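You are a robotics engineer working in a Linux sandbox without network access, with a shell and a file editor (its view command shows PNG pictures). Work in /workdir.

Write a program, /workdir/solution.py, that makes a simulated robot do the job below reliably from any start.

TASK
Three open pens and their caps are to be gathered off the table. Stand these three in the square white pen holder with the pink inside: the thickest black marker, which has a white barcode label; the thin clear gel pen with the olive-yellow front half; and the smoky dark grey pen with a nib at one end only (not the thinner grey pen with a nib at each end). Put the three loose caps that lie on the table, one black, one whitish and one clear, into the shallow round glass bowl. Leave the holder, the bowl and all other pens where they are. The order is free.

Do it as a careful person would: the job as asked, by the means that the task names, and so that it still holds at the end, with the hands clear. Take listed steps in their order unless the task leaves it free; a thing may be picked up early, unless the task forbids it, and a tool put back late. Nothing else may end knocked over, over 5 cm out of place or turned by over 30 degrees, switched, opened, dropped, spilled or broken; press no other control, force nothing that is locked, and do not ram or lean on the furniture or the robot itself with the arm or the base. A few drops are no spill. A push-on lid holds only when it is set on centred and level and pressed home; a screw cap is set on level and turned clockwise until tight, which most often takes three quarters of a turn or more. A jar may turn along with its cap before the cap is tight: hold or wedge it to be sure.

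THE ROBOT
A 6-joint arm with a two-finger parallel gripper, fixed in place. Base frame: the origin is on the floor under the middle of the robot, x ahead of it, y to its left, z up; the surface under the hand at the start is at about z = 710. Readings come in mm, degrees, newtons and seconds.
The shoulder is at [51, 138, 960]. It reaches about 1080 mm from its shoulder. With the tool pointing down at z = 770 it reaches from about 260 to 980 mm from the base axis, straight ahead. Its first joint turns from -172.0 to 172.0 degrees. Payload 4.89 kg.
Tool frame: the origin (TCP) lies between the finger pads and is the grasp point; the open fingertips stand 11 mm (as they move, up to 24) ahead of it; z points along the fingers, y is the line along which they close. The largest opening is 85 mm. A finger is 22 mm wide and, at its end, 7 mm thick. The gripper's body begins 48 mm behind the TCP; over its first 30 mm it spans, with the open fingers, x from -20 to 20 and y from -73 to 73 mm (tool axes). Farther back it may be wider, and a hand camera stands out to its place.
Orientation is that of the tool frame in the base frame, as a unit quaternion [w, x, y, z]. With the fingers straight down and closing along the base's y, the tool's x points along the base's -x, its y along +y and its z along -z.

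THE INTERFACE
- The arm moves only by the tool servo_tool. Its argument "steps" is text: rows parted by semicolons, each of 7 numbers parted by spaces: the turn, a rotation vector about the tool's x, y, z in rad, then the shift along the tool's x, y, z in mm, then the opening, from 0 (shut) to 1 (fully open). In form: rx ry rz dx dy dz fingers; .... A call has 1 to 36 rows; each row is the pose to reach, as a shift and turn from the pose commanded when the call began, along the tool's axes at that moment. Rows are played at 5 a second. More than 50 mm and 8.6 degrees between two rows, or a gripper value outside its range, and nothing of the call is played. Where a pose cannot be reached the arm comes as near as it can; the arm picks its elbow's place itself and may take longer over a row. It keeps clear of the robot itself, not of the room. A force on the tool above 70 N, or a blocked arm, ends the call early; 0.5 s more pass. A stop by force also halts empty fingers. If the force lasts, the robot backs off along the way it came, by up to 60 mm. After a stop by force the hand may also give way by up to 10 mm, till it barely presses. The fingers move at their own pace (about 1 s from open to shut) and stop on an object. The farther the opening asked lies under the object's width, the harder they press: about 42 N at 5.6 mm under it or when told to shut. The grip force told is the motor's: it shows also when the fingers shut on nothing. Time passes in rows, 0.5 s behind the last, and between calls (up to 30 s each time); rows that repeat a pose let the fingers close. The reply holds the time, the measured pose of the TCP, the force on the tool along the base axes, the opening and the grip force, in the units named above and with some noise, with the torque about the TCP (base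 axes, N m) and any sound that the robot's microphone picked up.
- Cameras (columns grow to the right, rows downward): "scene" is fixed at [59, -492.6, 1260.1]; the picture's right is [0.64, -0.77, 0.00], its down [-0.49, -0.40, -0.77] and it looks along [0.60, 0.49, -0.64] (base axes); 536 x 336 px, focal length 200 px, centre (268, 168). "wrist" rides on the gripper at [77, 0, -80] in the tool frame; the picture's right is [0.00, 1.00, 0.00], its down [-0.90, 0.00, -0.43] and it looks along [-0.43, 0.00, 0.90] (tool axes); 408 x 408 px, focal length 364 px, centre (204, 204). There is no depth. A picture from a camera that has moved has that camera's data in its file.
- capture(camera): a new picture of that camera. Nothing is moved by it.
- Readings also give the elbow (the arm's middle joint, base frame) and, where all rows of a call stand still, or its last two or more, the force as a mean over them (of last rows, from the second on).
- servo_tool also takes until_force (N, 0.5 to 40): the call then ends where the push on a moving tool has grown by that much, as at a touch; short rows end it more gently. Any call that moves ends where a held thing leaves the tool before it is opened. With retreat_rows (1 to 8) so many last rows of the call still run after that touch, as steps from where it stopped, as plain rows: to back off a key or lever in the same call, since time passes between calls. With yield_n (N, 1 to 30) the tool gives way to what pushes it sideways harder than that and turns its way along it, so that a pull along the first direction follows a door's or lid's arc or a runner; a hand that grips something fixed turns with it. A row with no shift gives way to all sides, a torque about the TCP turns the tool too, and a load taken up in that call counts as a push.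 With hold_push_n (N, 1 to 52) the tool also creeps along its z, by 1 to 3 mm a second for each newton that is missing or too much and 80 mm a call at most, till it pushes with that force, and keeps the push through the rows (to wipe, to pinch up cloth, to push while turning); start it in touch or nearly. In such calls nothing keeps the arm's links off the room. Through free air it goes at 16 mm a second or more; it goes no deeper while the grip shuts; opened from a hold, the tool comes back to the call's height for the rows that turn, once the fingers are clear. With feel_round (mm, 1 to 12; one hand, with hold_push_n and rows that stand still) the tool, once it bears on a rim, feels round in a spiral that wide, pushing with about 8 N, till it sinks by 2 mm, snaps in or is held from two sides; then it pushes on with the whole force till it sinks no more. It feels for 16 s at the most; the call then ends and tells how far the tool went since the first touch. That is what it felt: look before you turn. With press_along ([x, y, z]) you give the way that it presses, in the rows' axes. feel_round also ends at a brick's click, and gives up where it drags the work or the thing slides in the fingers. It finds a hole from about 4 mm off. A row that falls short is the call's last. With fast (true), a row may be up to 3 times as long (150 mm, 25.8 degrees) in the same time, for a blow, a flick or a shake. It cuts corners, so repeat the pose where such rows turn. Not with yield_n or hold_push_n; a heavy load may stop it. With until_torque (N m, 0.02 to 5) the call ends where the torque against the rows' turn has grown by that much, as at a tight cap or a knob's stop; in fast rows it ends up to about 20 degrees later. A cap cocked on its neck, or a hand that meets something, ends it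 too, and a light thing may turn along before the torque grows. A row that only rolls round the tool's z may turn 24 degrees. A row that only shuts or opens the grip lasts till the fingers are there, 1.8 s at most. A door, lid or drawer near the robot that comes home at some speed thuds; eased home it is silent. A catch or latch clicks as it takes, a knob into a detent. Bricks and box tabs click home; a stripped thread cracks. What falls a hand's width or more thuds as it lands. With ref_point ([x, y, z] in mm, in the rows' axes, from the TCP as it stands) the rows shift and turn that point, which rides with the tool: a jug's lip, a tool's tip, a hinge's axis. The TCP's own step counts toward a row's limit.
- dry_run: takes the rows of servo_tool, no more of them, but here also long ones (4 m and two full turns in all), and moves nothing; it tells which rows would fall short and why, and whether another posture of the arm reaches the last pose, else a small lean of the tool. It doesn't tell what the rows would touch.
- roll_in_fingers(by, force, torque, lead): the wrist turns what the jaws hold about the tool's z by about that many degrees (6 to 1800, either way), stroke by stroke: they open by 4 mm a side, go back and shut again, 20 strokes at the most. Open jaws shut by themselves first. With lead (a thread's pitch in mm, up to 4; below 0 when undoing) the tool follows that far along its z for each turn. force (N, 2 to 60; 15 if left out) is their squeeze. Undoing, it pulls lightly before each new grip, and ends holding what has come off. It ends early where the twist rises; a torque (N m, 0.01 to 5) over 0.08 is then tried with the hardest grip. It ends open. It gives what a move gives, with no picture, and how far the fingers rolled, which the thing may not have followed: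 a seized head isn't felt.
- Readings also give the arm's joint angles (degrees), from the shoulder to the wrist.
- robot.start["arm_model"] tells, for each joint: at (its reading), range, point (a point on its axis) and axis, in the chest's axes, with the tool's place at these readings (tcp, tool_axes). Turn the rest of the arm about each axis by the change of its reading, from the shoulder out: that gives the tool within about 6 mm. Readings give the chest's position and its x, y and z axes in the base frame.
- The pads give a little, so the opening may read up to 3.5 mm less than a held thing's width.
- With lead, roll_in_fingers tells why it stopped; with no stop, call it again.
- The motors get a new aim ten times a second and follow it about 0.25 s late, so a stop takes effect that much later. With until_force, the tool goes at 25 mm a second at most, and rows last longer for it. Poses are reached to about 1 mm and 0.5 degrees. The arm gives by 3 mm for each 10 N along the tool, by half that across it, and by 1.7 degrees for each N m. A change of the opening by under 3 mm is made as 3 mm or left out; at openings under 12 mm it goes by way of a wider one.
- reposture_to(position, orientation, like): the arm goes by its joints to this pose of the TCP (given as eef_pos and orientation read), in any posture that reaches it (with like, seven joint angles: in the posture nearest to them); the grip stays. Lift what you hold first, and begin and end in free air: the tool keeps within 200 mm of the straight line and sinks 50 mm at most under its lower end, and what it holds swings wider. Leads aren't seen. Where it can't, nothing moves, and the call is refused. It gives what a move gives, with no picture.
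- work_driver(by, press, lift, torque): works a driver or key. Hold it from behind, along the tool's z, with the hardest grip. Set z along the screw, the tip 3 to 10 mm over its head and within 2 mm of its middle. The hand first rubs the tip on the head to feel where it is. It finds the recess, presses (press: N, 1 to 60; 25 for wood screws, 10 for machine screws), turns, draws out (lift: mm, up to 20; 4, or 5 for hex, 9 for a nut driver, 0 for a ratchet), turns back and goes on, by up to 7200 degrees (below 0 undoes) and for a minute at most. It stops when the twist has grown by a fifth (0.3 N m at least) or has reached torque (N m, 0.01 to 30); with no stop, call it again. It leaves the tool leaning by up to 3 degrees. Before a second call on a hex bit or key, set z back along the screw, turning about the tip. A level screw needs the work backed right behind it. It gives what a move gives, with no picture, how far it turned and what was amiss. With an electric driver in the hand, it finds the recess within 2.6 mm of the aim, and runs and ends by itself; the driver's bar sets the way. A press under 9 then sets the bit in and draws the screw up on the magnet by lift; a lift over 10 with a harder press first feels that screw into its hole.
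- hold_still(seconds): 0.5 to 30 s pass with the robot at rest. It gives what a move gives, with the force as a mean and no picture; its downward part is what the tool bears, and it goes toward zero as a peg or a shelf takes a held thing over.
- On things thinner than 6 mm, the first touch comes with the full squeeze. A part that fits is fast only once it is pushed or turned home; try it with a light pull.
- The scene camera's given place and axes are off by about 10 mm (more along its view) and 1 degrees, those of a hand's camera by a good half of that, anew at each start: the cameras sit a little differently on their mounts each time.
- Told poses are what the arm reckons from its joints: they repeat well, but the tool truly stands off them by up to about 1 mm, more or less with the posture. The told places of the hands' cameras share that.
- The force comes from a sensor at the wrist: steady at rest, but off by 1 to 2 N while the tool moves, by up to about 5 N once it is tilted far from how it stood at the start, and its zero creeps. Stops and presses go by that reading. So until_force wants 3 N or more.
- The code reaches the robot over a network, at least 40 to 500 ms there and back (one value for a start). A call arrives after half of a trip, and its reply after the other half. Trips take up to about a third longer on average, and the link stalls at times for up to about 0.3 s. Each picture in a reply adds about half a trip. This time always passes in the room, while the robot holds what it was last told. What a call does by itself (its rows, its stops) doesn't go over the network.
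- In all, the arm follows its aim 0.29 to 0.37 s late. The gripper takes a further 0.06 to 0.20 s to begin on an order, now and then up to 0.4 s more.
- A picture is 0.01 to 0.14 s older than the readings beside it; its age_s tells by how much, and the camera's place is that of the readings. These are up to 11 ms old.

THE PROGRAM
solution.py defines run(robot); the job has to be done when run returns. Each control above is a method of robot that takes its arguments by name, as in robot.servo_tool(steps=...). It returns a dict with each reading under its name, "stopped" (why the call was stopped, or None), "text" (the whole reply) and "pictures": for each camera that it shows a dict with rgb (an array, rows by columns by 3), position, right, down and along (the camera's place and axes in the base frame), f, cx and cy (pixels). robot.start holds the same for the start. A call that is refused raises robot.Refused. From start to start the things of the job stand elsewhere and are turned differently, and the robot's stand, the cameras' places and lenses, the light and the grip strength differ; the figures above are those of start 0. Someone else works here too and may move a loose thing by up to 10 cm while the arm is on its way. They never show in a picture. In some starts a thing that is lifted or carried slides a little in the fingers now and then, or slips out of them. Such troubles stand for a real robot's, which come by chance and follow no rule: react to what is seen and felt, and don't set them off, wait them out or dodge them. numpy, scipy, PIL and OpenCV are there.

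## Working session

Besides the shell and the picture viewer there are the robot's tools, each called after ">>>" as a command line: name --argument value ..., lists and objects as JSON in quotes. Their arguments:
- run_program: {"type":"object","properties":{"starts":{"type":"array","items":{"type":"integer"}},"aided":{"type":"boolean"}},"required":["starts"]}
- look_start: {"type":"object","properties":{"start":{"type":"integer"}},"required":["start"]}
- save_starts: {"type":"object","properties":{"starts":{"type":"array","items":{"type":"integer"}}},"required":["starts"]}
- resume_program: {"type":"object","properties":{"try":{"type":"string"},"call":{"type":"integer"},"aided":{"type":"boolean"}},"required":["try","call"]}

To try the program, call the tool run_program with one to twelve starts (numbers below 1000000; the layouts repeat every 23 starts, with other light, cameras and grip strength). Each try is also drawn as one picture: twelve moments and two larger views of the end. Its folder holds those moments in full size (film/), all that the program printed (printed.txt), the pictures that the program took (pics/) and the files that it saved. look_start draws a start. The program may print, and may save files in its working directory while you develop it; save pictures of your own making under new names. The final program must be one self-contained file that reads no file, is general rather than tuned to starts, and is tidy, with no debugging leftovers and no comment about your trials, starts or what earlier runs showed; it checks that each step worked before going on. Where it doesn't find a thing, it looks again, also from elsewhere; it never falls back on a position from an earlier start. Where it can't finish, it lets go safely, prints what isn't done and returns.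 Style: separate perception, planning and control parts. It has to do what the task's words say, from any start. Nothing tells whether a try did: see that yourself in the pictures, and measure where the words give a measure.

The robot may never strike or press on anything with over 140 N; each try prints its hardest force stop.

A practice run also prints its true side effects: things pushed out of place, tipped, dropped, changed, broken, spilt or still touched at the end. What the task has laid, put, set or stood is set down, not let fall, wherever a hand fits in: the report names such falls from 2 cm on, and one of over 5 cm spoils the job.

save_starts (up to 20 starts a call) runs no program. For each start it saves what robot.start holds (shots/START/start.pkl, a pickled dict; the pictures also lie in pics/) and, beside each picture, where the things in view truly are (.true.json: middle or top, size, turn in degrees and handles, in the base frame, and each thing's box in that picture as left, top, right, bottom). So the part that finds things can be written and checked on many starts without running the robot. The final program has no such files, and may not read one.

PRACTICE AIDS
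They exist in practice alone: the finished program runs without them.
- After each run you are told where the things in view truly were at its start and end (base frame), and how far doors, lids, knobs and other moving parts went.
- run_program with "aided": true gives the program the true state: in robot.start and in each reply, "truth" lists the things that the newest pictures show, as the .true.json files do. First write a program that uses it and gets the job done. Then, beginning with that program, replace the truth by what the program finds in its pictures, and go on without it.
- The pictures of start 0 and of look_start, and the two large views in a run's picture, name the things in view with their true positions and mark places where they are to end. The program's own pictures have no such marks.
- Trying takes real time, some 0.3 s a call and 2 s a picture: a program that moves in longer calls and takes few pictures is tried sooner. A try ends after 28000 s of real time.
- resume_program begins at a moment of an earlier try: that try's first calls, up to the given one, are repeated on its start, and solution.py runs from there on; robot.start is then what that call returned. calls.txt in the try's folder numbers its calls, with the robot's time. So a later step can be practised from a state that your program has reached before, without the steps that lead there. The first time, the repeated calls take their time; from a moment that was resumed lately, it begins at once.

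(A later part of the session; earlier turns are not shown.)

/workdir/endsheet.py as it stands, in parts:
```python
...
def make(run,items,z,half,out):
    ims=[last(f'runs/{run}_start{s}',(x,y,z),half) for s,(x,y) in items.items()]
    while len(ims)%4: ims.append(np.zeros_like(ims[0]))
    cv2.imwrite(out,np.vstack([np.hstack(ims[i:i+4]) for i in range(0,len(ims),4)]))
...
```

View /workdir/v/a.png

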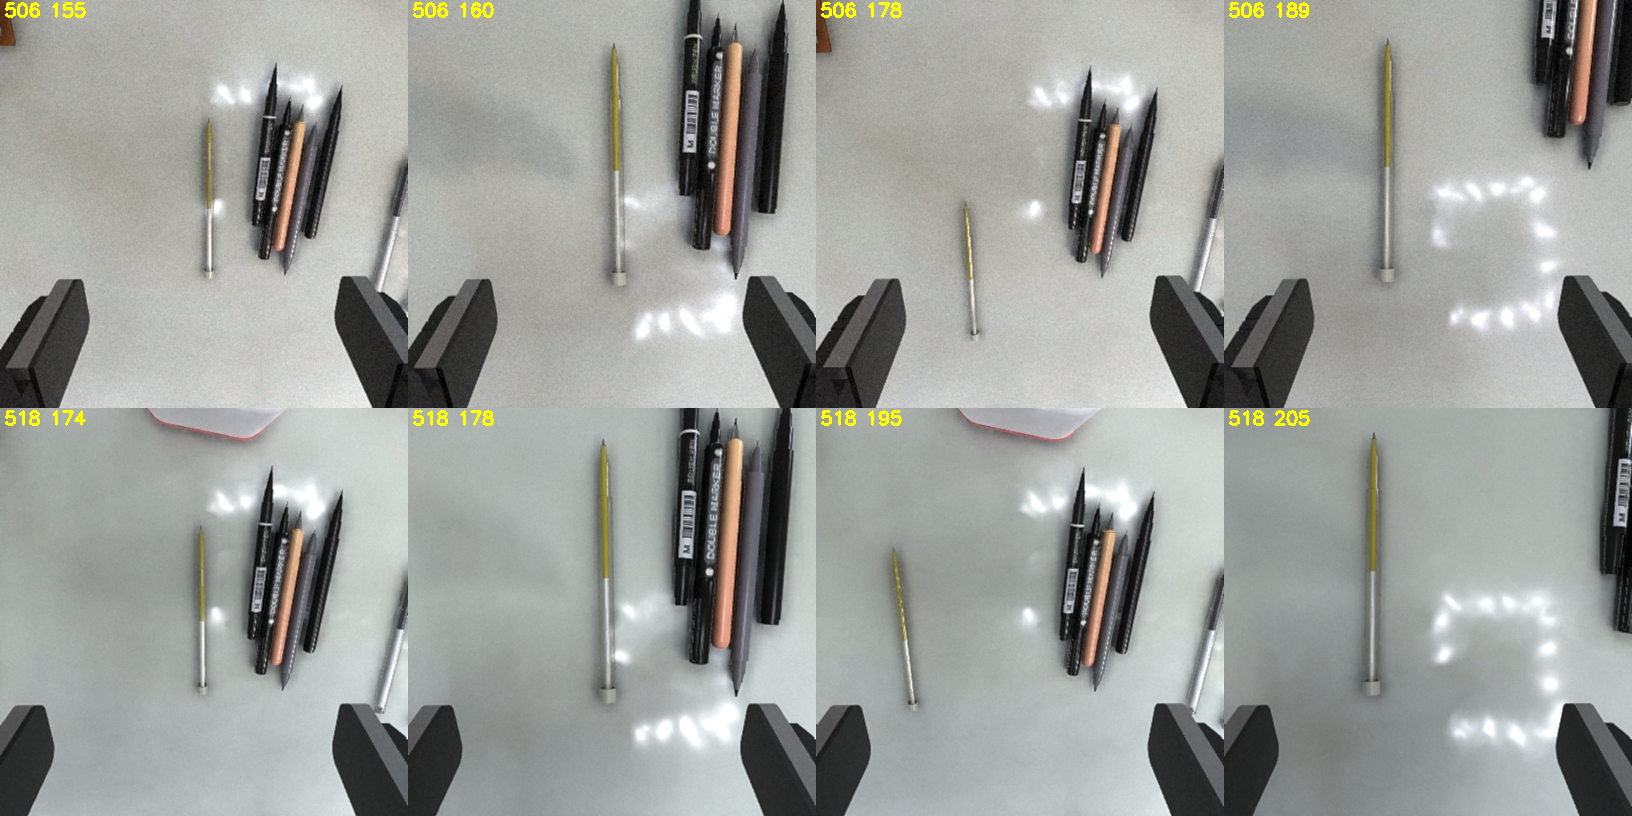

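>>> run_program --starts '[7001,7002,7003,7004,7005,7006,7007,7008,7009,7010,7011,7012]' --aided false

```text
start 7001: the program ran to its end; ended at 536 s after 259 calls; force stops 0; side effects: none; picture: runs/039_start7001/film.png
truly, at the start (base frame, mm): thick black marker middle [632.0, -47.0, 718.0], turned -97.0 degrees; pen holder middle [776.0, -158.0, 761.0], turned 174.0 degrees; thick marker cap middle [642.0, -338.0, 717.0], turned -125.0 degrees; frosted glass bowl middle [308.0, -410.0, 730.0], turned -13.0 degrees; grey rollerball pen middle [634.0, 15.0, 715.0], turned -92.0 degrees; rollerball cap middle [604.0, -342.0, 715.0], turned 12.0 degrees; olive gel pen middle [633.0, -21.0, 714.0], turned -94.0 degrees; sponge middle [570.0, 290.0, 726.0]; long double marker cap middle [602.0, -67.0, 716.0], turned 81.0 degrees; dried-out brown marker middle [687.0, 346.0, 717.0], turned -90.0 degrees; black brush pen middle [673.0, -66.0, 715.0], turned -98.0 degrees; black double marker middle [667.0, -78.0, 715.0], turned -99.0 degrees; peach gel pen middle [646.0, -85.0, 715.0], turned -99.0 degrees; grey twin-tip pen middle [637.0, -95.0, 714.0], turned -100.0 degrees; black sign pen middle [657.0, -112.0, 715.0], turned -99.0 degrees; frosted gel pen middle [600.0, -170.0, 714.0], turned -97.0 degrees
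truly, at the end (base frame, mm): thick black marker middle [795.0, -143.0, 775.0], turned 88.0 degrees; pen holder middle [776.0, -158.0, 761.0], turned 174.0 degrees; thick marker cap middle [295.0, -434.0, 725.0], turned -39.0 degrees; frosted glass bowl middle [308.0, -410.0, 730.0], turned -13.0 degrees; rollerball cap middle [295.0, -397.0, 723.0], turned 141.0 degrees; olive gel pen cap middle [331.0, -391.0, 722.0], turned 142.0 degrees; blue gel pen middle [590.0, -236.0, 719.0], turned -89.0 degrees; black gel pen middle [598.0, -258.0, 714.0], turned -90.0 degrees; white gel pen middle [586.0, -194.0, 714.0], turned -90.0 degrees; black twin marker middle [622.0, -269.0, 714.0], turned -90.0 degrees; black fine liner middle [621.0, -249.0, 714.0], turned -90.0 degrees; dark sketching pencil middle [619.0, -241.0, 714.0], turned -90.0 degrees; grey twin marker middle [624.0, -224.0, 721.0], turned -88.0 degrees; black charcoal pencil middle [608.0, -209.0, 714.0], turned -88.0 degrees; frosted gel pen middle [600.0, -170.0, 714.0], turned -97.0 degrees; grey twin-tip pen middle [637.0, -95.0, 714.0], turned -100.0 degrees
truly, parts that move: broad pen nib turns from 0 (shut) to 2 (open) degrees: 0 at the start, 0 to 0 on the way, 0 at the end; album cover turns from 0 (shut) to 178 (open) degrees: -0 at the start, -0 to -0 on the way, -0 at the end
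olive gel pen: the fingers did not get it
All three pens stand in the holder and all three caps lie in the bowl.

start 7002: the program ran to its end; ended at 551 s after 241 calls; force stops 0; side effects: none; picture: runs/039_start7002/film.png
truly, at the start (base frame, mm): thick black marker middle [632.0, -97.0, 718.0], turned -97.0 degrees; pen holder middle [801.0, -155.0, 761.0], turned 154.0 degrees; thick marker cap middle [642.0, -387.0, 717.0], turned -125.0 degrees; frosted glass bowl middle [420.0, -604.0, 730.0], turned 9.0 degrees; grey rollerball pen middle [634.0, -35.0, 715.0], turned -92.0 degrees; olive gel pen middle [633.0, -71.0, 714.0], turned -94.0 degrees; long double marker cap middle [602.0, -117.0, 716.0], turned 81.0 degrees; broad pen nib middle [576.0, -134.0, 714.0], turned to 0.0 degrees (shut 0.0, open 2.0); black brush pen middle [673.0, -116.0, 715.0], turned -98.0 degrees; peach gel pen middle [646.0, -135.0, 715.0], turned -99.0 degrees; black double marker middle [667.0, -128.0, 715.0], turned -99.0 degrees; grey twin-tip pen middle [637.0, -144.0, 714.0], turned -100.0 degrees; sponge middle [570.0, 240.0, 726.0]; black sign pen middle [657.0, -161.0, 715.0], turned -99.0 degrees; frosted gel pen middle [600.0, -219.0, 714.0], turned -97.0 degrees; white gel pen middle [586.0, -244.0, 714.0], turned -90.0 degrees
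truly, at the end (base frame, mm): pen holder middle [801.0, -155.0, 761.0], turned 153.0 degrees; thick marker cap middle [415.0, -633.0, 725.0], turned -22.0 degrees; frosted glass bowl middle [420.0, -604.0, 730.0], turned 9.0 degrees; rollerball cap middle [403.0, -598.0, 723.0], turned 159.0 degrees; olive gel pen cap middle [438.0, -580.0, 722.0], turned 158.0 degrees; black gel pen middle [598.0, -308.0, 714.0], turned -90.0 degrees; black twin marker middle [622.0, -318.0, 714.0], turned -90.0 degrees; blue gel pen middle [590.0, -286.0, 719.0], turned -89.0 degrees; black fine liner middle [621.0, -299.0, 714.0], turned -90.0 degrees; dark sketching pencil middle [619.0, -291.0, 714.0], turned -90.0 degrees; grey twin marker middle [624.0, -274.0, 721.0], turned -88.0 degrees; black charcoal pencil middle [608.0, -259.0, 714.0], turned -88.0 degrees; white gel pen middle [586.0, -244.0, 714.0], turned -90.0 degrees; frosted gel pen middle [600.0, -219.0, 714.0], turned -97.0 degrees; scribble pad middle [575.0, -885.0, 715.0], turned -94.0 degrees
truly, parts that move: broad pen nib turns from 0 (shut) to 2 (open) degrees: 0 at the start, 0 to 0 on the way, 0 at the end; album cover turns from 0 (shut) to 178 (open) degrees: -0 at the start, -0 to -0 on the way, -0 at the end; left table drawer slides from 0 (shut) to 280 (open) mm: -0 at the start, -0 to -0 on the way, -0 at the end
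smoky grey pen: the fingers did not get it
All three pens stand in the holder and all three caps lie in the bowl.

start 7003: the program ran to its end; ended at 599 s after 242 calls; force stops 0; side effects: none; picture: runs/039_start7003/film.png
truly, at the start (base frame, mm): thick black marker middle [632.0, -97.0, 718.0], turned -97.0 degrees; pen holder middle [1008.0, -75.0, 761.0], turned 16.0 degrees; thick marker cap middle [642.0, -387.0, 717.0], turned -125.0 degrees; frosted glass bowl middle [395.0, -695.0, 730.0], turned 19.0 degrees; grey rollerball pen middle [634.0, -35.0, 715.0], turned -92.0 degrees; rollerball cap middle [604.0, -392.0, 715.0], turned 12.0 degrees; olive gel pen middle [633.0, -71.0, 714.0], turned -94.0 degrees; olive gel pen cap middle [750.0, -436.0, 714.0], turned 81.0 degrees; short grey twin marker cap middle [560.0, -276.0, 721.0], turned 92.0 degrees; short fine liner cap middle [556.0, -299.0, 714.0], turned 90.0 degrees; short red twin marker cap middle [558.0, -270.0, 714.0], turned 92.0 degrees; short black twin marker cap middle [558.0, -318.0, 714.0], turned 90.0 degrees; blue gel pen middle [590.0, -286.0, 719.0], turned -89.0 degrees; white gel pen middle [586.0, -244.0, 714.0], turned -90.0 degrees; red gel pen middle [593.0, -280.0, 714.0], turned -88.0 degrees; black gel pen middle [598.0, -308.0, 714.0], turned -90.0 degrees
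truly, at the end (base frame, mm): thick black marker middle [1019.0, -54.0, 774.0], turned 111.0 degrees; pen holder middle [1008.0, -75.0, 761.0], turned 16.0 degrees; thick marker cap middle [390.0, -723.0, 725.0], turned -20.0 degrees; frosted glass bowl middle [395.0, -695.0, 730.0], turned 19.0 degrees; grey rollerball pen middle [1031.0, -87.0, 771.0], turned 105.0 degrees; rollerball cap middle [377.0, -691.0, 723.0], turned 160.0 degrees; olive gel pen cap middle [411.0, -672.0, 722.0], turned 161.0 degrees; scribble pad middle [575.0, -885.0, 715.0], turned -94.0 degrees; black twin marker middle [622.0, -318.0, 714.0], turned -90.0 degrees; blue gel pen middle [590.0, -286.0, 719.0], turned -89.0 degrees; phone stand middle [752.0, -823.0, 747.0], turned -114.0 degrees
truly, parts that move: broad pen nib turns from 0 (shut) to 2 (open) degrees: 0 at the start, 0 to 0 on the way, 0 at the end; album cover turns from 0 (shut) to 178 (open) degrees: -0 at the start, -0 to -0 on the way, -0 at the end
All three pens stand in the holder and all three caps lie in the bowl.

start 7004: the program ran to its end; ended at 473 s after 231 calls; force stops 0; side effects: none; picture: runs/039_start7004/film.png
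truly, at the start (base frame, mm): thick black marker middle [632.0, -97.0, 718.0], turned -97.0 degrees; pen holder middle [794.0, -91.0, 761.0], turned 75.0 degrees; thick marker cap middle [642.0, -387.0, 717.0], turned -125.0 degrees; frosted glass bowl middle [327.0, -299.0, 730.0], turned -166.0 degrees; grey rollerball pen middle [634.0, -35.0, 715.0], turned -92.0 degrees; rollerball cap middle [604.0, -392.0, 715.0], turned 12.0 degrees; sponge middle [570.0, 240.0, 726.0]; dried-out brown marker middle [687.0, 296.0, 717.0], turned -90.0 degrees
truly, at the end (base frame, mm): pen holder middle [794.0, -91.0, 761.0], turned 75.0 degrees; thick marker cap middle [309.0, -321.0, 725.0], turned -49.0 degrees; frosted glass bowl middle [327.0, -299.0, 730.0], turned -166.0 degrees; rollerball cap middle [314.0, -285.0, 723.0], turned 131.0 degrees; olive gel pen cap middle [353.0, -285.0, 722.0], turned 131.0 degrees; short grey twin marker cap middle [560.0, -276.0, 721.0], turned 92.0 degrees; short red twin marker cap middle [558.0, -270.0, 714.0], turned 92.0 degrees; white gel pen middle [586.0, -244.0, 714.0], turned -90.0 degrees; blue gel pen middle [590.0, -286.0, 719.0], turned -89.0 degrees; red gel pen middle [593.0, -280.0, 714.0], turned -88.0 degrees; frosted gel pen middle [600.0, -219.0, 714.0], turned -97.0 degrees; black gel pen middle [598.0, -308.0, 714.0], turned -90.0 degrees; black charcoal pencil middle [608.0, -259.0, 714.0], turned -88.0 degrees; grey twin marker middle [624.0, -274.0, 721.0], turned -88.0 degrees; red twin marker middle [623.0, -268.0, 715.0], turned -88.0 degrees; dark sketching pencil middle [619.0, -291.0, 714.0], turned -90.0 degrees
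truly, parts that move: broad pen nib turns from 0 (shut) to 2 (open) degrees: 0 at the start, 0 to 0 on the way, 0 at the end; album cover turns from 0 (shut) to 178 (open) degrees: -0 at the start, -0 to -0 on the way, -0 at the end; pen button slides from 0 (shut) to 5 (open) mm: -0 at the start, -0 to -0 on the way, -0 at the end; left table drawer slides from 0 (shut) to 280 (open) mm: -0 at the start, -0 to -0 on the way, -0 at the end
All three pens stand in the holder and all three caps lie in the bowl.

start 7005: the program ran to its end; ended at 499 s after 222 calls; force stops 0; side effects: none; picture: runs/039_start7005/film.png
truly, at the start (base frame, mm): thick black marker middle [632.0, -97.0, 718.0], turned -97.0 degrees; pen holder middle [862.0, -88.0, 761.0], turned -153.0 degrees; thick marker cap middle [642.0, -388.0, 717.0], turned -125.0 degrees; frosted glass bowl middle [278.0, -523.0, 730.0], turned -84.0 degrees; grey rollerball pen middle [634.0, -35.0, 715.0], turned -92.0 degrees; rollerball cap middle [604.0, -392.0, 715.0], turned 12.0 degrees; olive gel pen middle [633.0, -71.0, 714.0], turned -94.0 degrees; olive gel pen cap middle [750.0, -436.0, 714.0], turned 81.0 degrees; short grey twin marker cap middle [560.0, -277.0, 721.0], turned 92.0 degrees; short black twin marker cap middle [558.0, -319.0, 714.0], turned 90.0 degrees; short fine liner cap middle [556.0, -299.0, 714.0], turned 90.0 degrees; blue gel pen middle [590.0, -286.0, 719.0], turned -89.0 degrees; black gel pen middle [598.0, -308.0, 714.0], turned -90.0 degrees; short red twin marker cap middle [558.0, -270.0, 714.0], turned 92.0 degrees; red gel pen middle [592.0, -280.0, 714.0], turned -88.0 degrees; black twin marker middle [622.0, -319.0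, 714.0], turned -90.0 degrees
truly, at the end (base frame, mm): pen holder middle [862.0, -88.0, 761.0], turned -153.0 degrees; thick marker cap middle [265.0, -549.0, 725.0], turned -37.0 degrees; frosted glass bowl middle [278.0, -523.0, 730.0], turned -84.0 degrees; rollerball cap middle [264.0, -512.0, 723.0], turned 143.0 degrees; olive gel pen cap middle [302.0, -504.0, 722.0], turned 143.0 degrees
truly, parts that move: broad pen nib turns from 0 (shut) to 2 (open) degrees: 0 at the start, 0 to 0 on the way, 0 at the end; album cover turns from 0 (shut) to 178 (open) degrees: -0 at the start, -0 to -0 on the way, -0 at the end; pen button slides from 0 (shut) to 5 (open) mm: -0 at the start, -0 to -0 on the way, -0 at the end; left table drawer slides from 0 (shut) to 280 (open) mm: -0 at the start, -0 to -0 on the way, -0 at the end; third album page turns from 0 (shut) to 152 (open) degrees: -0 at the start, -0 to -0 on the way, -0 at the end
All three pens stand in the holder and all three caps lie in the bowl.

start 7006: the program ran to its end; ended at 504 s after 232 calls; force stops 0; side effects: none; picture: runs/039_start7006/film.png
truly, at the start (base frame, mm): thick black marker middle [582.0, -97.0, 718.0], turned -97.0 degrees; pen holder middle [733.0, -206.0, 761.0], turned 89.0 degrees; thick marker cap middle [592.0, -387.0, 717.0], turned -125.0 degrees; frosted glass bowl middle [251.0, -296.0, 730.0], turned 35.0 degrees; grey rollerball pen middle [584.0, -35.0, 715.0], turned -92.0 degrees; rollerball cap middle [554.0, -392.0, 715.0], turned 12.0 degrees; olive gel pen middle [583.0, -71.0, 714.0], turned -94.0 degrees; olive gel pen cap middle [700.0, -436.0, 714.0], turned 81.0 degrees; short black twin marker cap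 middle [508.0, -318.0, 714.0], turned 90.0 degrees; short fine liner cap middle [506.0, -299.0, 714.0], turned 90.0 degrees
truly, at the end (base frame, mm): thick black marker middle [751.0, -189.0, 775.0], turned 82.0 degrees; pen holder middle [733.0, -206.0, 761.0], turned 89.0 degrees; thick marker cap middle [233.0, -318.0, 725.0], turned -52.0 degrees; frosted glass bowl middle [251.0, -296.0, 730.0], turned 35.0 degrees; grey rollerball pen middle [755.0, -226.0, 772.0], turned 56.0 degrees; rollerball cap middle [239.0, -283.0, 723.0], turned 129.0 degrees; olive gel pen middle [716.0, -226.0, 780.0], turned 87.0 degrees; olive gel pen cap middle [276.0, -287.0, 722.0], turned 127.0 degrees; short grey twin marker cap middle [510.0, -276.0, 721.0], turned 92.0 degrees; short black twin marker cap middle [508.0, -318.0, 714.0], turned 90.0 degrees; white gel pen middle [536.0, -244.0, 714.0], turned -90.0 degrees; blue gel pen middle [540.0, -286.0, 719.0], turned -89.0 degrees; frosted gel pen middle [550.0, -219.0, 714.0], turned -97.0 degrees; black gel pen middle [548.0, -308.0, 714.0], turned -90.0 degrees; black charcoal pencil middle [558.0, -259.0, 714.0], turned -88.0 degrees; grey twin marker middle [574.0, -274.0, 721.0], turned -88.0 degrees
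truly, parts that move: broad pen nib turns from 0 (shut) to 2 (open) degrees: 0 at the start, 0 to 0 on the way, 0 at the end; album cover turns from 0 (shut) to 178 (open) degrees: -0 at the start, -0 to -0 on the way, -0 at the end
All three pens stand in the holder and all three caps lie in the bowl.

start 7007: the program ran to its end; ended at 497 s after 232 calls; force stops 0; side effects: none; picture: runs/039_start7007/film.png
truly, at the start (base frame, mm): thick black marker middle [682.0, -97.0, 718.0], turned -97.0 degrees; pen holder middle [923.0, -46.0, 761.0], turned -79.0 degrees; frosted glass bowl middle [329.0, -319.0, 730.0], turned 129.0 degrees; grey rollerball pen middle [684.0, -35.0, 715.0], turned -92.0 degrees; olive gel pen middle [683.0, -71.0, 714.0], turned -94.0 degrees; sponge middle [620.0, 240.0, 726.0]; dried-out brown marker middle [737.0, 296.0, 717.0], turned -90.0 degrees; long double marker cap middle [652.0, -117.0, 716.0], turned 81.0 degrees; black brush pen middle [723.0, -116.0, 715.0], turned -98.0 degrees
truly, at the end (base frame, mm): pen holder middle [923.0, -46.0, 761.0], turned -79.0 degrees; thick marker cap middle [311.0, -342.0, 725.0], turned -51.0 degrees; frosted glass bowl middle [329.0, -319.0, 730.0], turned 129.0 degrees; rollerball cap middle [317.0, -306.0, 723.0], turned 130.0 degrees; olive gel pen cap middle [356.0, -306.0, 722.0], turned 130.0 degrees; short red twin marker cap middle [608.0, -270.0, 714.0], turned 92.0 degrees; blue gel pen middle [640.0, -286.0, 719.0], turned -89.0 degrees; white gel pen middle [636.0, -244.0, 714.0], turned -90.0 degrees; red gel pen middle [642.0, -280.0, 714.0], turned -88.0 degrees; black charcoal pencil middle [658.0, -259.0, 714.0], turned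 -88.0 degrees; black sign pen middle [707.0, -162.0, 715.0], turned -99.0 degrees; black brush pen middle [723.0, -116.0, 715.0], turned -98.0 degrees
truly, parts that move: broad pen nib turns from 0 (shut) to 2 (open) degrees: 0 at the start, 0 to 0 on the way, 0 at the end; album cover turns from 0 (shut) to 178 (open) degrees: -0 at the start, -0 to -0 on the way, -0 at the end; left table drawer slides from 0 (shut) to 280 (open) mm: -0 at the start, -0 to -0 on the way, -0 at the end; third album page turns from 0 (shut) to 152 (open) degrees: -0 at the start, -0 to -0 on the way, -0 at the end; pen button slides from 0 (shut) to 5 (open) mm: -0 at the start, -0 to -0 on the way, -0 at the end
All three pens stand in the holder and all three caps lie in the bowl.

start 7008: the program ran to its end; ended at 502 s after 217 calls; force stops 0; side effects: none; picture: runs/039_start7008/film.png
truly, at the start (base frame, mm): thick black marker middle [632.0, -97.0, 718.0], turned -97.0 degrees; pen holder middle [996.0, -110.0, 761.0], turned 52.0 degrees; thick marker cap middle [642.0, -388.0, 717.0], turned -125.0 degrees; frosted glass bowl middle [419.0, -634.0, 730.0], turned 56.0 degrees; grey rollerball pen middle [634.0, -35.0, 715.0], turned -92.0 degrees; rollerball cap middle [604.0, -392.0, 715.0], turned 12.0 degrees; olive gel pen middle [633.0, -71.0, 714.0], turned -94.0 degrees; olive gel pen cap middle [750.0, -436.0, 714.0], turned 81.0 degrees; short grey twin marker cap middle [560.0, -277.0, 721.0], turned 92.0 degrees; short black twin marker cap middle [558.0, -319.0, 714.0], turned 90.0 degrees; short fine liner cap middle [556.0, -299.0, 714.0], turned 90.0 degrees; short red twin marker cap middle [558.0, -270.0, 714.0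], turned 92.0 degrees; blue gel pen middle [590.0, -286.0, 719.0], turned -89.0 degrees; red gel pen middle [592.0, -280.0, 714.0], turned -88.0 degrees; black gel pen middle [598.0, -308.0, 714.0], turned -90.0 degrees; white gel pen middle [586.0, -244.0, 714.0], turned -90.0 degrees
truly, at the end (base frame, mm): thick black marker middle [1019.0, -108.0, 774.0], turned 65.0 degrees; pen holder middle [996.0, -110.0, 761.0], turned 52.0 degrees; thick marker cap middle [419.0, -663.0, 725.0], turned -21.0 degrees; frosted glass bowl middle [419.0, -634.0, 730.0], turned 56.0 degrees; rollerball cap middle [402.0, -627.0, 723.0], turned 160.0 degrees; olive gel pen cap middle [437.0, -614.0, 722.0], turned 158.0 degrees; grey twin marker middle [624.0, -274.0, 721.0], turned -88.0 degrees; black charcoal pencil middle [608.0, -259.0, 714.0], turned -88.0 degrees; white gel pen middle [586.0, -244.0, 714.0], turned -90.0 degrees; scribble pad middle [575.0, -885.0, 715.0], turned -94.0 degrees; frosted gel pen middle [600.0, -220.0, 714.0], turned -97.0 degrees
truly, parts that move: broad pen nib turns from 0 (shut) to 2 (open) degrees: 0 at the start, 0 to 0 on the way, 0 at the end; album cover turns from 0 (shut) to 178 (open) degrees: -0 at the start, -0 to -0 on the way, -0 at the end; third album page turns from 0 (shut) to 152 (open) degrees: -0 at the start, -0 to -0 on the way, -0 at the end; pen button slides from 0 (shut) to 5 (open) mm: -0 at the start, -0 to -0 on the way, -0 at the end
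All three pens stand in the holder and all three caps lie in the bowl.

start 7009: the program ran to its end; ended at 494 s after 227 calls; force stops 0; side effects: none; picture: runs/039_start7009/film.png
truly, at the start (base frame, mm): thick black marker middle [682.0, -97.0, 718.0], turned -97.0 degrees; pen holder middle [867.0, -39.0, 761.0], turned -170.0 degrees; thick marker cap middle [692.0, -388.0, 717.0], turned -125.0 degrees; frosted glass bowl middle [344.0, -557.0, 730.0], turned -139.0 degrees; grey rollerball pen middle [684.0, -35.0, 715.0], turned -92.0 degrees; rollerball cap middle [654.0, -392.0, 715.0], turned 12.0 degrees; olive gel pen middle [683.0, -71.0, 714.0], turned -94.0 degrees; olive gel pen cap middle [800.0, -436.0, 714.0], turned 81.0 degrees; short grey twin marker cap middle [610.0, -277.0, 721.0], turned 92.0 degrees; white gel pen middle [636.0, -244.0, 714.0], turned -90.0 degrees; frosted gel pen middle [650.0, -220.0, 714.0], turned -97.0 degrees; blue gel pen middle [640.0, -286.0, 719.0], turned -89.0 degrees; short red twin marker cap middle [608.0, -270.0, 714.0], turned 92.0 degrees; grey twin marker middle [674.0, -274.0, 721.0], turned -88.0 degrees; black charcoal pencil middle [658.0, -259.0, 714.0], turned -88.0 degrees; red gel pen middle [642.0, -280.0, 714.0], turned -88.0 degrees
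truly, at the end (base frame, mm): thick black marker middle [881.0, -21.0, 774.0], turned 103.0 degrees; pen holder middle [867.0, -39.0, 761.0], turned -170.0 degrees; thick marker cap middle [332.0, -583.0, 725.0], turned -35.0 degrees; frosted glass bowl middle [344.0, -557.0, 730.0], turned -139.0 degrees; grey rollerball pen middle [892.0, -55.0, 772.0], turned 71.0 degrees; rollerball cap middle [326.0, -547.0, 723.0], turned 146.0 degrees; olive gel pen cap middle [365.0, -538.0, 722.0], turned 146.0 degrees; black charcoal pencil middle [658.0, -259.0, 714.0], turned -88.0 degrees; frosted gel pen middle [650.0, -220.0, 714.0], turned -97.0 degrees
truly, parts that move: broad pen nib turns from 0 (shut) to 2 (open) degrees: 0 at the start, 0 to 0 on the way, 0 at the end; album cover turns from 0 (shut) to 178 (open) degrees: -0 at the start, -0 to -0 on the way, -0 at the end; third album page turns from 0 (shut) to 152 (open) degrees: -0 at the start, -0 to -0 on the way, -0 at the end; pen button slides from 0 (shut) to 5 (open) mm: -0 at the start, -0 to -0 on the way, -0 at the end
All three pens stand in the holder and all three caps lie in the bowl.

start 7010: the program ran to its end; ended at 562 s after 228 calls; force stops 0; side effects: none; picture: runs/039_start7010/film.png
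truly, at the start (base frame, mm): thick black marker middle [682.0, -47.0, 718.0], turned -97.0 degrees; pen holder middle [877.0, -11.0, 761.0], turned 30.0 degrees; thick marker cap middle [692.0, -338.0, 717.0], turned -125.0 degrees; frosted glass bowl middle [360.0, -542.0, 730.0], turned 107.0 degrees; grey rollerball pen middle [684.0, 15.0, 715.0], turned -92.0 degrees; rollerball cap middle [654.0, -342.0, 715.0], turned 12.0 degrees; olive gel pen middle [683.0, -21.0, 714.0], turned -94.0 degrees; olive gel pen cap middle [800.0, -386.0, 714.0], turned 81.0 degrees
truly, at the end (base frame, mm): thick black marker middle [884.0, 11.0, 774.0], turned 132.0 degrees; pen holder middle [877.0, -11.0, 761.0], turned 30.0 degrees; thick marker cap middle [351.0, -569.0, 725.0], turned -32.0 degrees; frosted glass bowl middle [360.0, -542.0, 730.0], turned 107.0 degrees; rollerball cap middle [343.0, -532.0, 723.0], turned 149.0 degrees; olive gel pen cap middle [381.0, -522.0, 722.0], turned 149.0 degrees; black gel pen middle [648.0, -258.0, 714.0], turned -90.0 degrees; blue gel pen middle [640.0, -236.0, 719.0], turned -89.0 degrees; black twin marker middle [672.0, -269.0, 714.0], turned -90.0 degrees; black fine liner middle [671.0, -249.0, 714.0], turned -90.0 degrees
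truly, parts that move: broad pen nib turns from 0 (shut) to 2 (open) degrees: 0 at the start, 0 to 0 on the way, 0 at the end; album cover turns from 0 (shut) to 178 (open) degrees: -0 at the start, -0 to -0 on the way, -0 at the end; third album page turns from 0 (shut) to 152 (open) degrees: -0 at the start, -0 to -0 on the way, -0 at the end; pen button slides from 0 (shut) to 5 (open) mm: -0 at the start, -0 to -0 on the way, -0 at the end
All three pens stand in the holder and all three caps lie in the bowl.

start 7011: the program ran to its end; ended at 545 s after 247 calls; force stops 0; side effects: none; picture: runs/039_start7011/film.png
truly, at the start (base frame, mm): thick black marker middle [632.0, -97.0, 718.0], turned -97.0 degrees; pen holder middle [901.0, -45.0, 761.0], turned -41.0 degrees; frosted glass bowl middle [331.0, -590.0, 730.0], turned -110.0 degrees; grey rollerball pen middle [634.0, -35.0, 715.0], turned -92.0 degrees; olive gel pen middle [633.0, -71.0, 714.0], turned -94.0 degrees; long double marker cap middle [602.0, -117.0, 716.0], turned 81.0 degrees; broad pen nib middle [576.0, -134.0, 714.0], turned to 0.0 degrees (shut 0.0, open 2.0); peach gel pen middle [646.0, -135.0, 715.0], turned -99.0 degrees; black brush pen middle [673.0, -116.0, 715.0], turned -98.0 degrees; grey twin-tip pen middle [637.0, -144.0, 714.0], turned -100.0 degrees; black double marker middle [667.0, -128.0, 715.0], turned -99.0 degrees; sponge middle [570.0, 240.0, 726.0]; black sign pen middle [657.0, -161.0, 715.0], turned -99.0 degrees; frosted gel pen middle [600.0, -219.0, 714.0], turned -97.0 degrees
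truly, at the end (base frame, mm): thick black marker middle [925.0, -44.0, 774.0], turned 51.0 degrees; pen holder middle [901.0, -45.0, 761.0], turned -41.0 degrees; thick marker cap middle [326.0, -616.0, 725.0], turned -30.0 degrees; frosted glass bowl middle [331.0, -590.0, 730.0], turned -110.0 degrees; grey rollerball pen middle [903.0, -72.0, 772.0], turned -96.0 degrees; rollerball cap middle [315.0, -581.0, 723.0], turned 150.0 degrees; olive gel pen cap middle [350.0, -574.0, 722.0], turned 145.0 degrees; black gel pen middle [598.0, -308.0, 714.0], turned -90.0 degrees; blue gel pen middle [590.0, -286.0, 719.0], turned -89.0 degrees; black twin marker middle [622.0, -318.0, 714.0], turned -90.0 degrees; grey twin marker middle [624.0, -274.0, 721.0], turned -88.0 degrees; white gel pen middle [586.0, -244.0, 714.0], turned -90.0 degrees; black charcoal pencil middle [608.0, -259.0, 714.0], turned -88.0 degrees; red twin marker middle [623.0, -268.0, 715.0], turned -88.0 degrees; frosted gel pen middle [600.0, -219.0, 714.0], turned -97.0 degrees
truly, parts that move: broad pen nib turns from 0 (shut) to 2 (open) degrees: 0 at the start, 0 to 0 on the way, 0 at the end; album cover turns from 0 (shut) to 178 (open) degrees: -0 at the start, -0 to -0 on the way, -0 at the end; pen button slides from 0 (shut) to 5 (open) mm: -0 at the start, -0 to -0 on the way, -0 at the end; left table drawer slides from 0 (shut) to 280 (open) mm: -0 at the start, -0 to -0 on the way, -0 at the end
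smoky grey pen: the fingers did not get it
All three pens stand in the holder and all three caps lie in the bowl.

start 7012: the program ran to its end; ended at 581 s after 228 calls; force stops 0; side effects: none; picture: runs/039_start7012/film.png
truly, at the start (base frame, mm): thick black marker middle [582.0, -97.0, 718.0], turned -97.0 degrees; pen holder middle [833.0, -105.0, 761.0], turned -167.0 degrees; thick marker cap middle [592.0, -387.0, 717.0], turned -125.0 degrees; frosted glass bowl middle [370.0, -442.0, 730.0], turned -145.0 degrees; grey rollerball pen middle [584.0, -35.0, 715.0], turned -92.0 degrees; rollerball cap middle [554.0, -392.0, 715.0], turned 12.0 degrees; olive gel pen middle [583.0, -71.0, 714.0], turned -94.0 degrees; olive gel pen cap middle [700.0, -436.0, 714.0], turned 81.0 degrees
truly, at the end (base frame, mm): pen holder middle [833.0, -105.0, 761.0], turned -167.0 degrees; thick marker cap middle [362.0, -469.0, 725.0], turned -29.0 degrees; frosted glass bowl middle [370.0, -442.0, 730.0], turned -145.0 degrees; rollerball cap middle [355.0, -436.0, 723.0], turned 152.0 degrees; olive gel pen cap middle [392.0, -422.0, 722.0], turned 151.0 degrees; short black twin marker cap middle [508.0, -318.0, 714.0], turned 90.0 degrees; short fine liner cap middle [506.0, -299.0, 714.0], turned 90.0 degrees; short grey twin marker cap middle [510.0, -276.0, 721.0], turned 92.0 degrees; blue gel pen middle [540.0, -286.0, 719.0], turned -89.0 degrees; short red twin marker cap middle [508.0, -270.0, 714.0], turned 92.0 degrees; black gel pen middle [548.0, -308.0, 714.0], turned -90.0 degrees; red gel pen middle [543.0, -280.0, 714.0], turned -88.0 degrees; black twin marker middle [572.0, -318.0, 714.0], turned -90.0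 degrees; black fine liner middle [571.0, -299.0, 714.0], turned -90.0 degrees; dark sketching pencil middle [569.0, -291.0, 714.0], turned -90.0 degrees; white gel pen middle [536.0, -244.0, 714.0], turned -90.0 degrees
truly, parts that move: broad pen nib turns from 0 (shut) to 2 (open) degrees: 0 at the start, 0 to 0 on the way, 0 at the end; album cover turns from 0 (shut) to 178 (open) degrees: -0 at the start, -0 to -0 on the way, -0 at the end; third album page turns from 0 (shut) to 152 (open) degrees: -0 at the start, -0 to -0 on the way, -0 at the end; pen button slides from 0 (shut) to 5 (open) mm: -0 at the start, -0 to -0 on the way, -0 at the end
All three pens stand in the holder and all three caps lie in the bowl.
```

```bash
cd /workdir && export OMP_NUM_THREADS=1 && python3 -c "
from endsheet import make
H={7001:(776,-158),7002:(801,-155),7003:(1008,-75),7004:(794,-91),7005:(862,-88),7006:(733,-206),7007:(923,-46),7008:(996,-110),7009:(867,-39),7010:(877,-11),7011:(901,-45),7012:(833,-105)}
make('039',H,810,65,'v/h.png')
"; for s in 7001 7002 7011; do ls runs/039_start$s/pics | grep wrist.png | sed 's/_wrist.png//' | tr '\n' ' '; echo; done
```

```text
000 001 004 008 011 015 018 022 025 029 032 038 044 049 053 058 064 071 078 085 090 104 108 115 120 124 137 141 148 153 158 171 176 183 189 203 206 214 217 220 234 241 246 249 261 269 275 278 291 299 
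000 001 004 008 011 015 018 022 025 029 032 038 044 049 053 059 065 071 076 083 088 102 106 113 118 122 134 138 143 148 160 163 170 175 179 190 194 202 205 208 219 227 230 233 243 251 255 258 270 278 
000 001 004 008 011 015 018 022 025 029 032 038 044 049 054 060 066 072 078 085 090 103 107 114 119 123 136 141 145 152 165 168 175 180 184 195 199 207 210 213 225 233 237 240 251 259 263 266 278 286 
```

View /workdir/v/h.png

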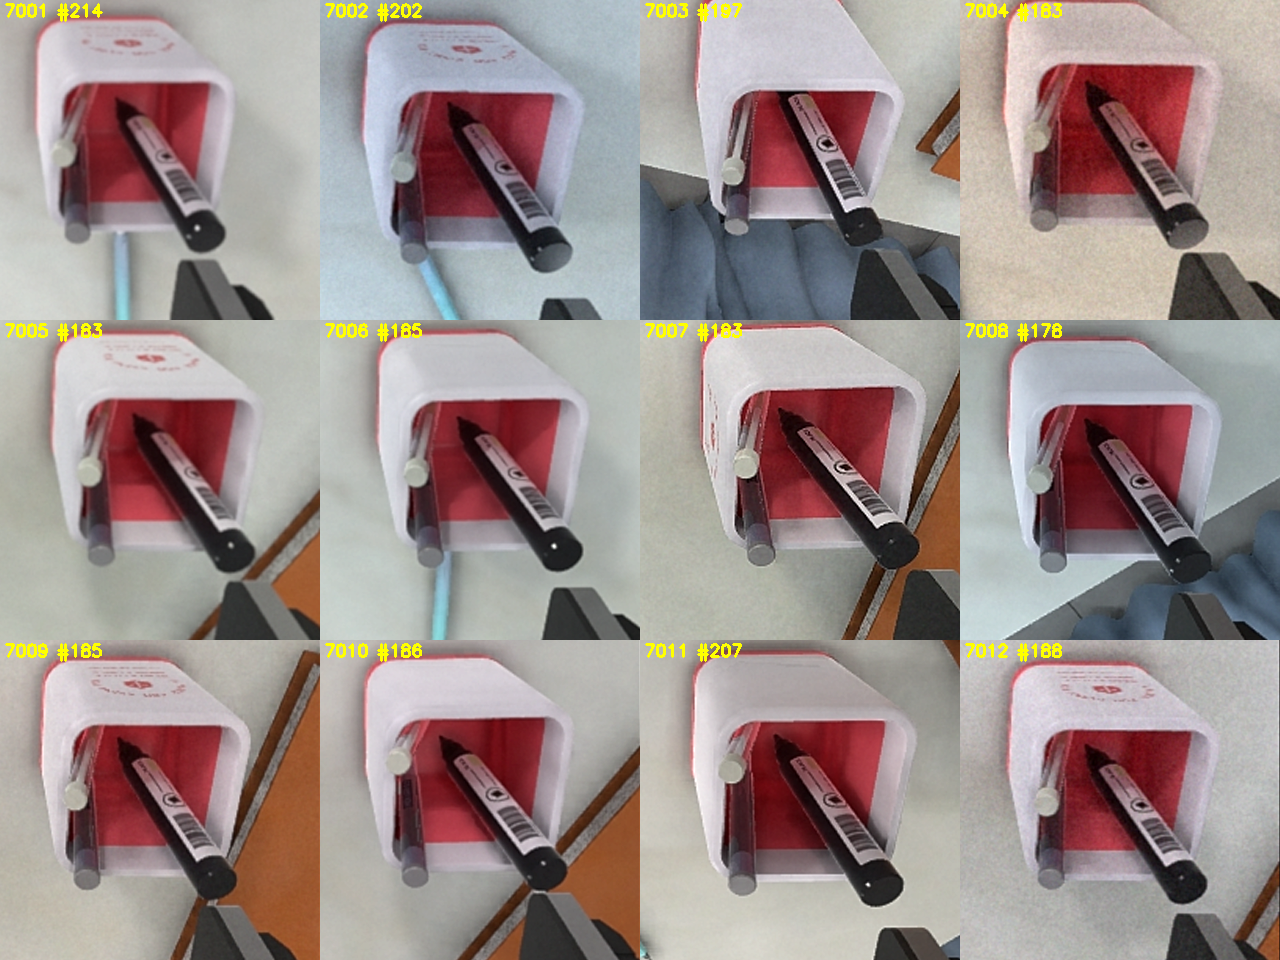

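```bash
cd /workdir && python3 - <<'E'
import cv2,numpy as np
def L(d,n):
    im=cv2.imread(f'runs/039_start{d}/pics/{n:03d}_wrist.png'); im=np.uint8(np.clip(im*(215/np.percentile(im,97)),0,255)); cv2.putText(im,f'{d} {n}',(4,16),0,.6,(0,255,255),2); return im
rows=[np.hstack([L(d,n) for n in ns]) for d,ns in ((7001,(153,158,176)),(7002,(118,122,138)),(7011,(119,123,141)))]
cv2.imwrite('v/a.png',np.vstack(rows))
E
cat src/[1-5]_*.py | cmp - solution.py && echo "clean build"; python3 -m pyflakes solution.py 2>&1 | head; awk 'length>120' solution.py | wc -l; grep -n "print(" solution.py; grep -hE "fell|drop|fall" runs/03[789]_start*/printed.txt | head
```

```text
clean build
python3.13: No module named pyflakes
0
199:    def footprint(self):
1254:                print(trouble)
1260:                print(f'{self.stick.name}: {trouble}')
1283:            print(f'{self.stick.name}: {slip}')
1386:        print(trouble)
1389:        print('Not done: ' + ', '.join(left))
1391:        print('All three pens stand in the holder and all three caps lie in the bowl.')
```

View /workdir/v/a.png

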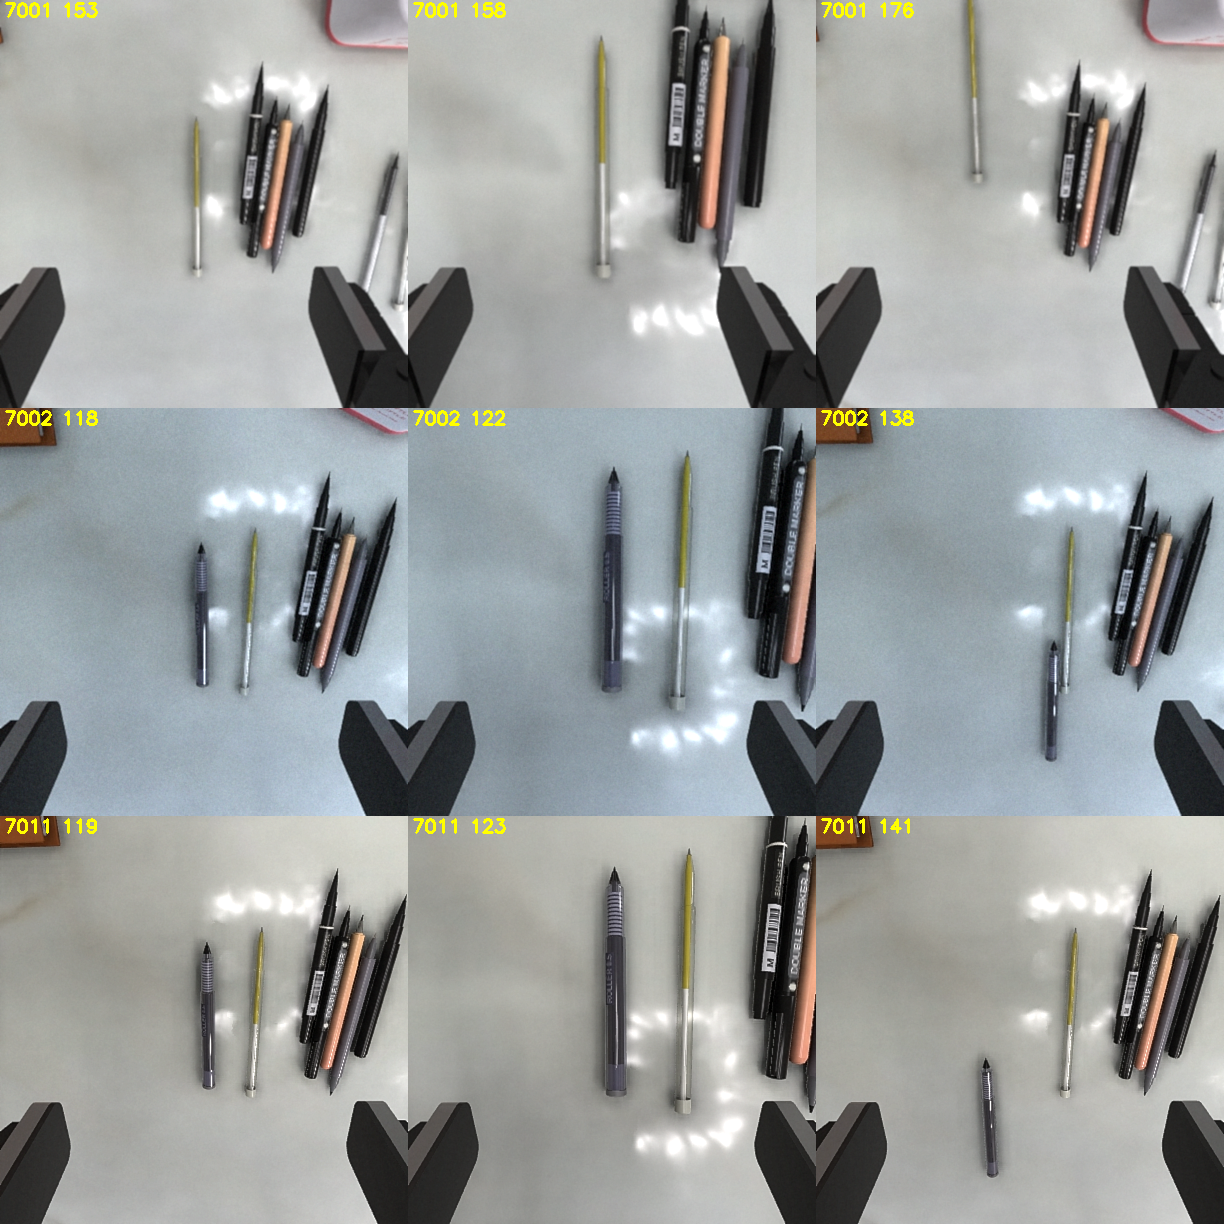

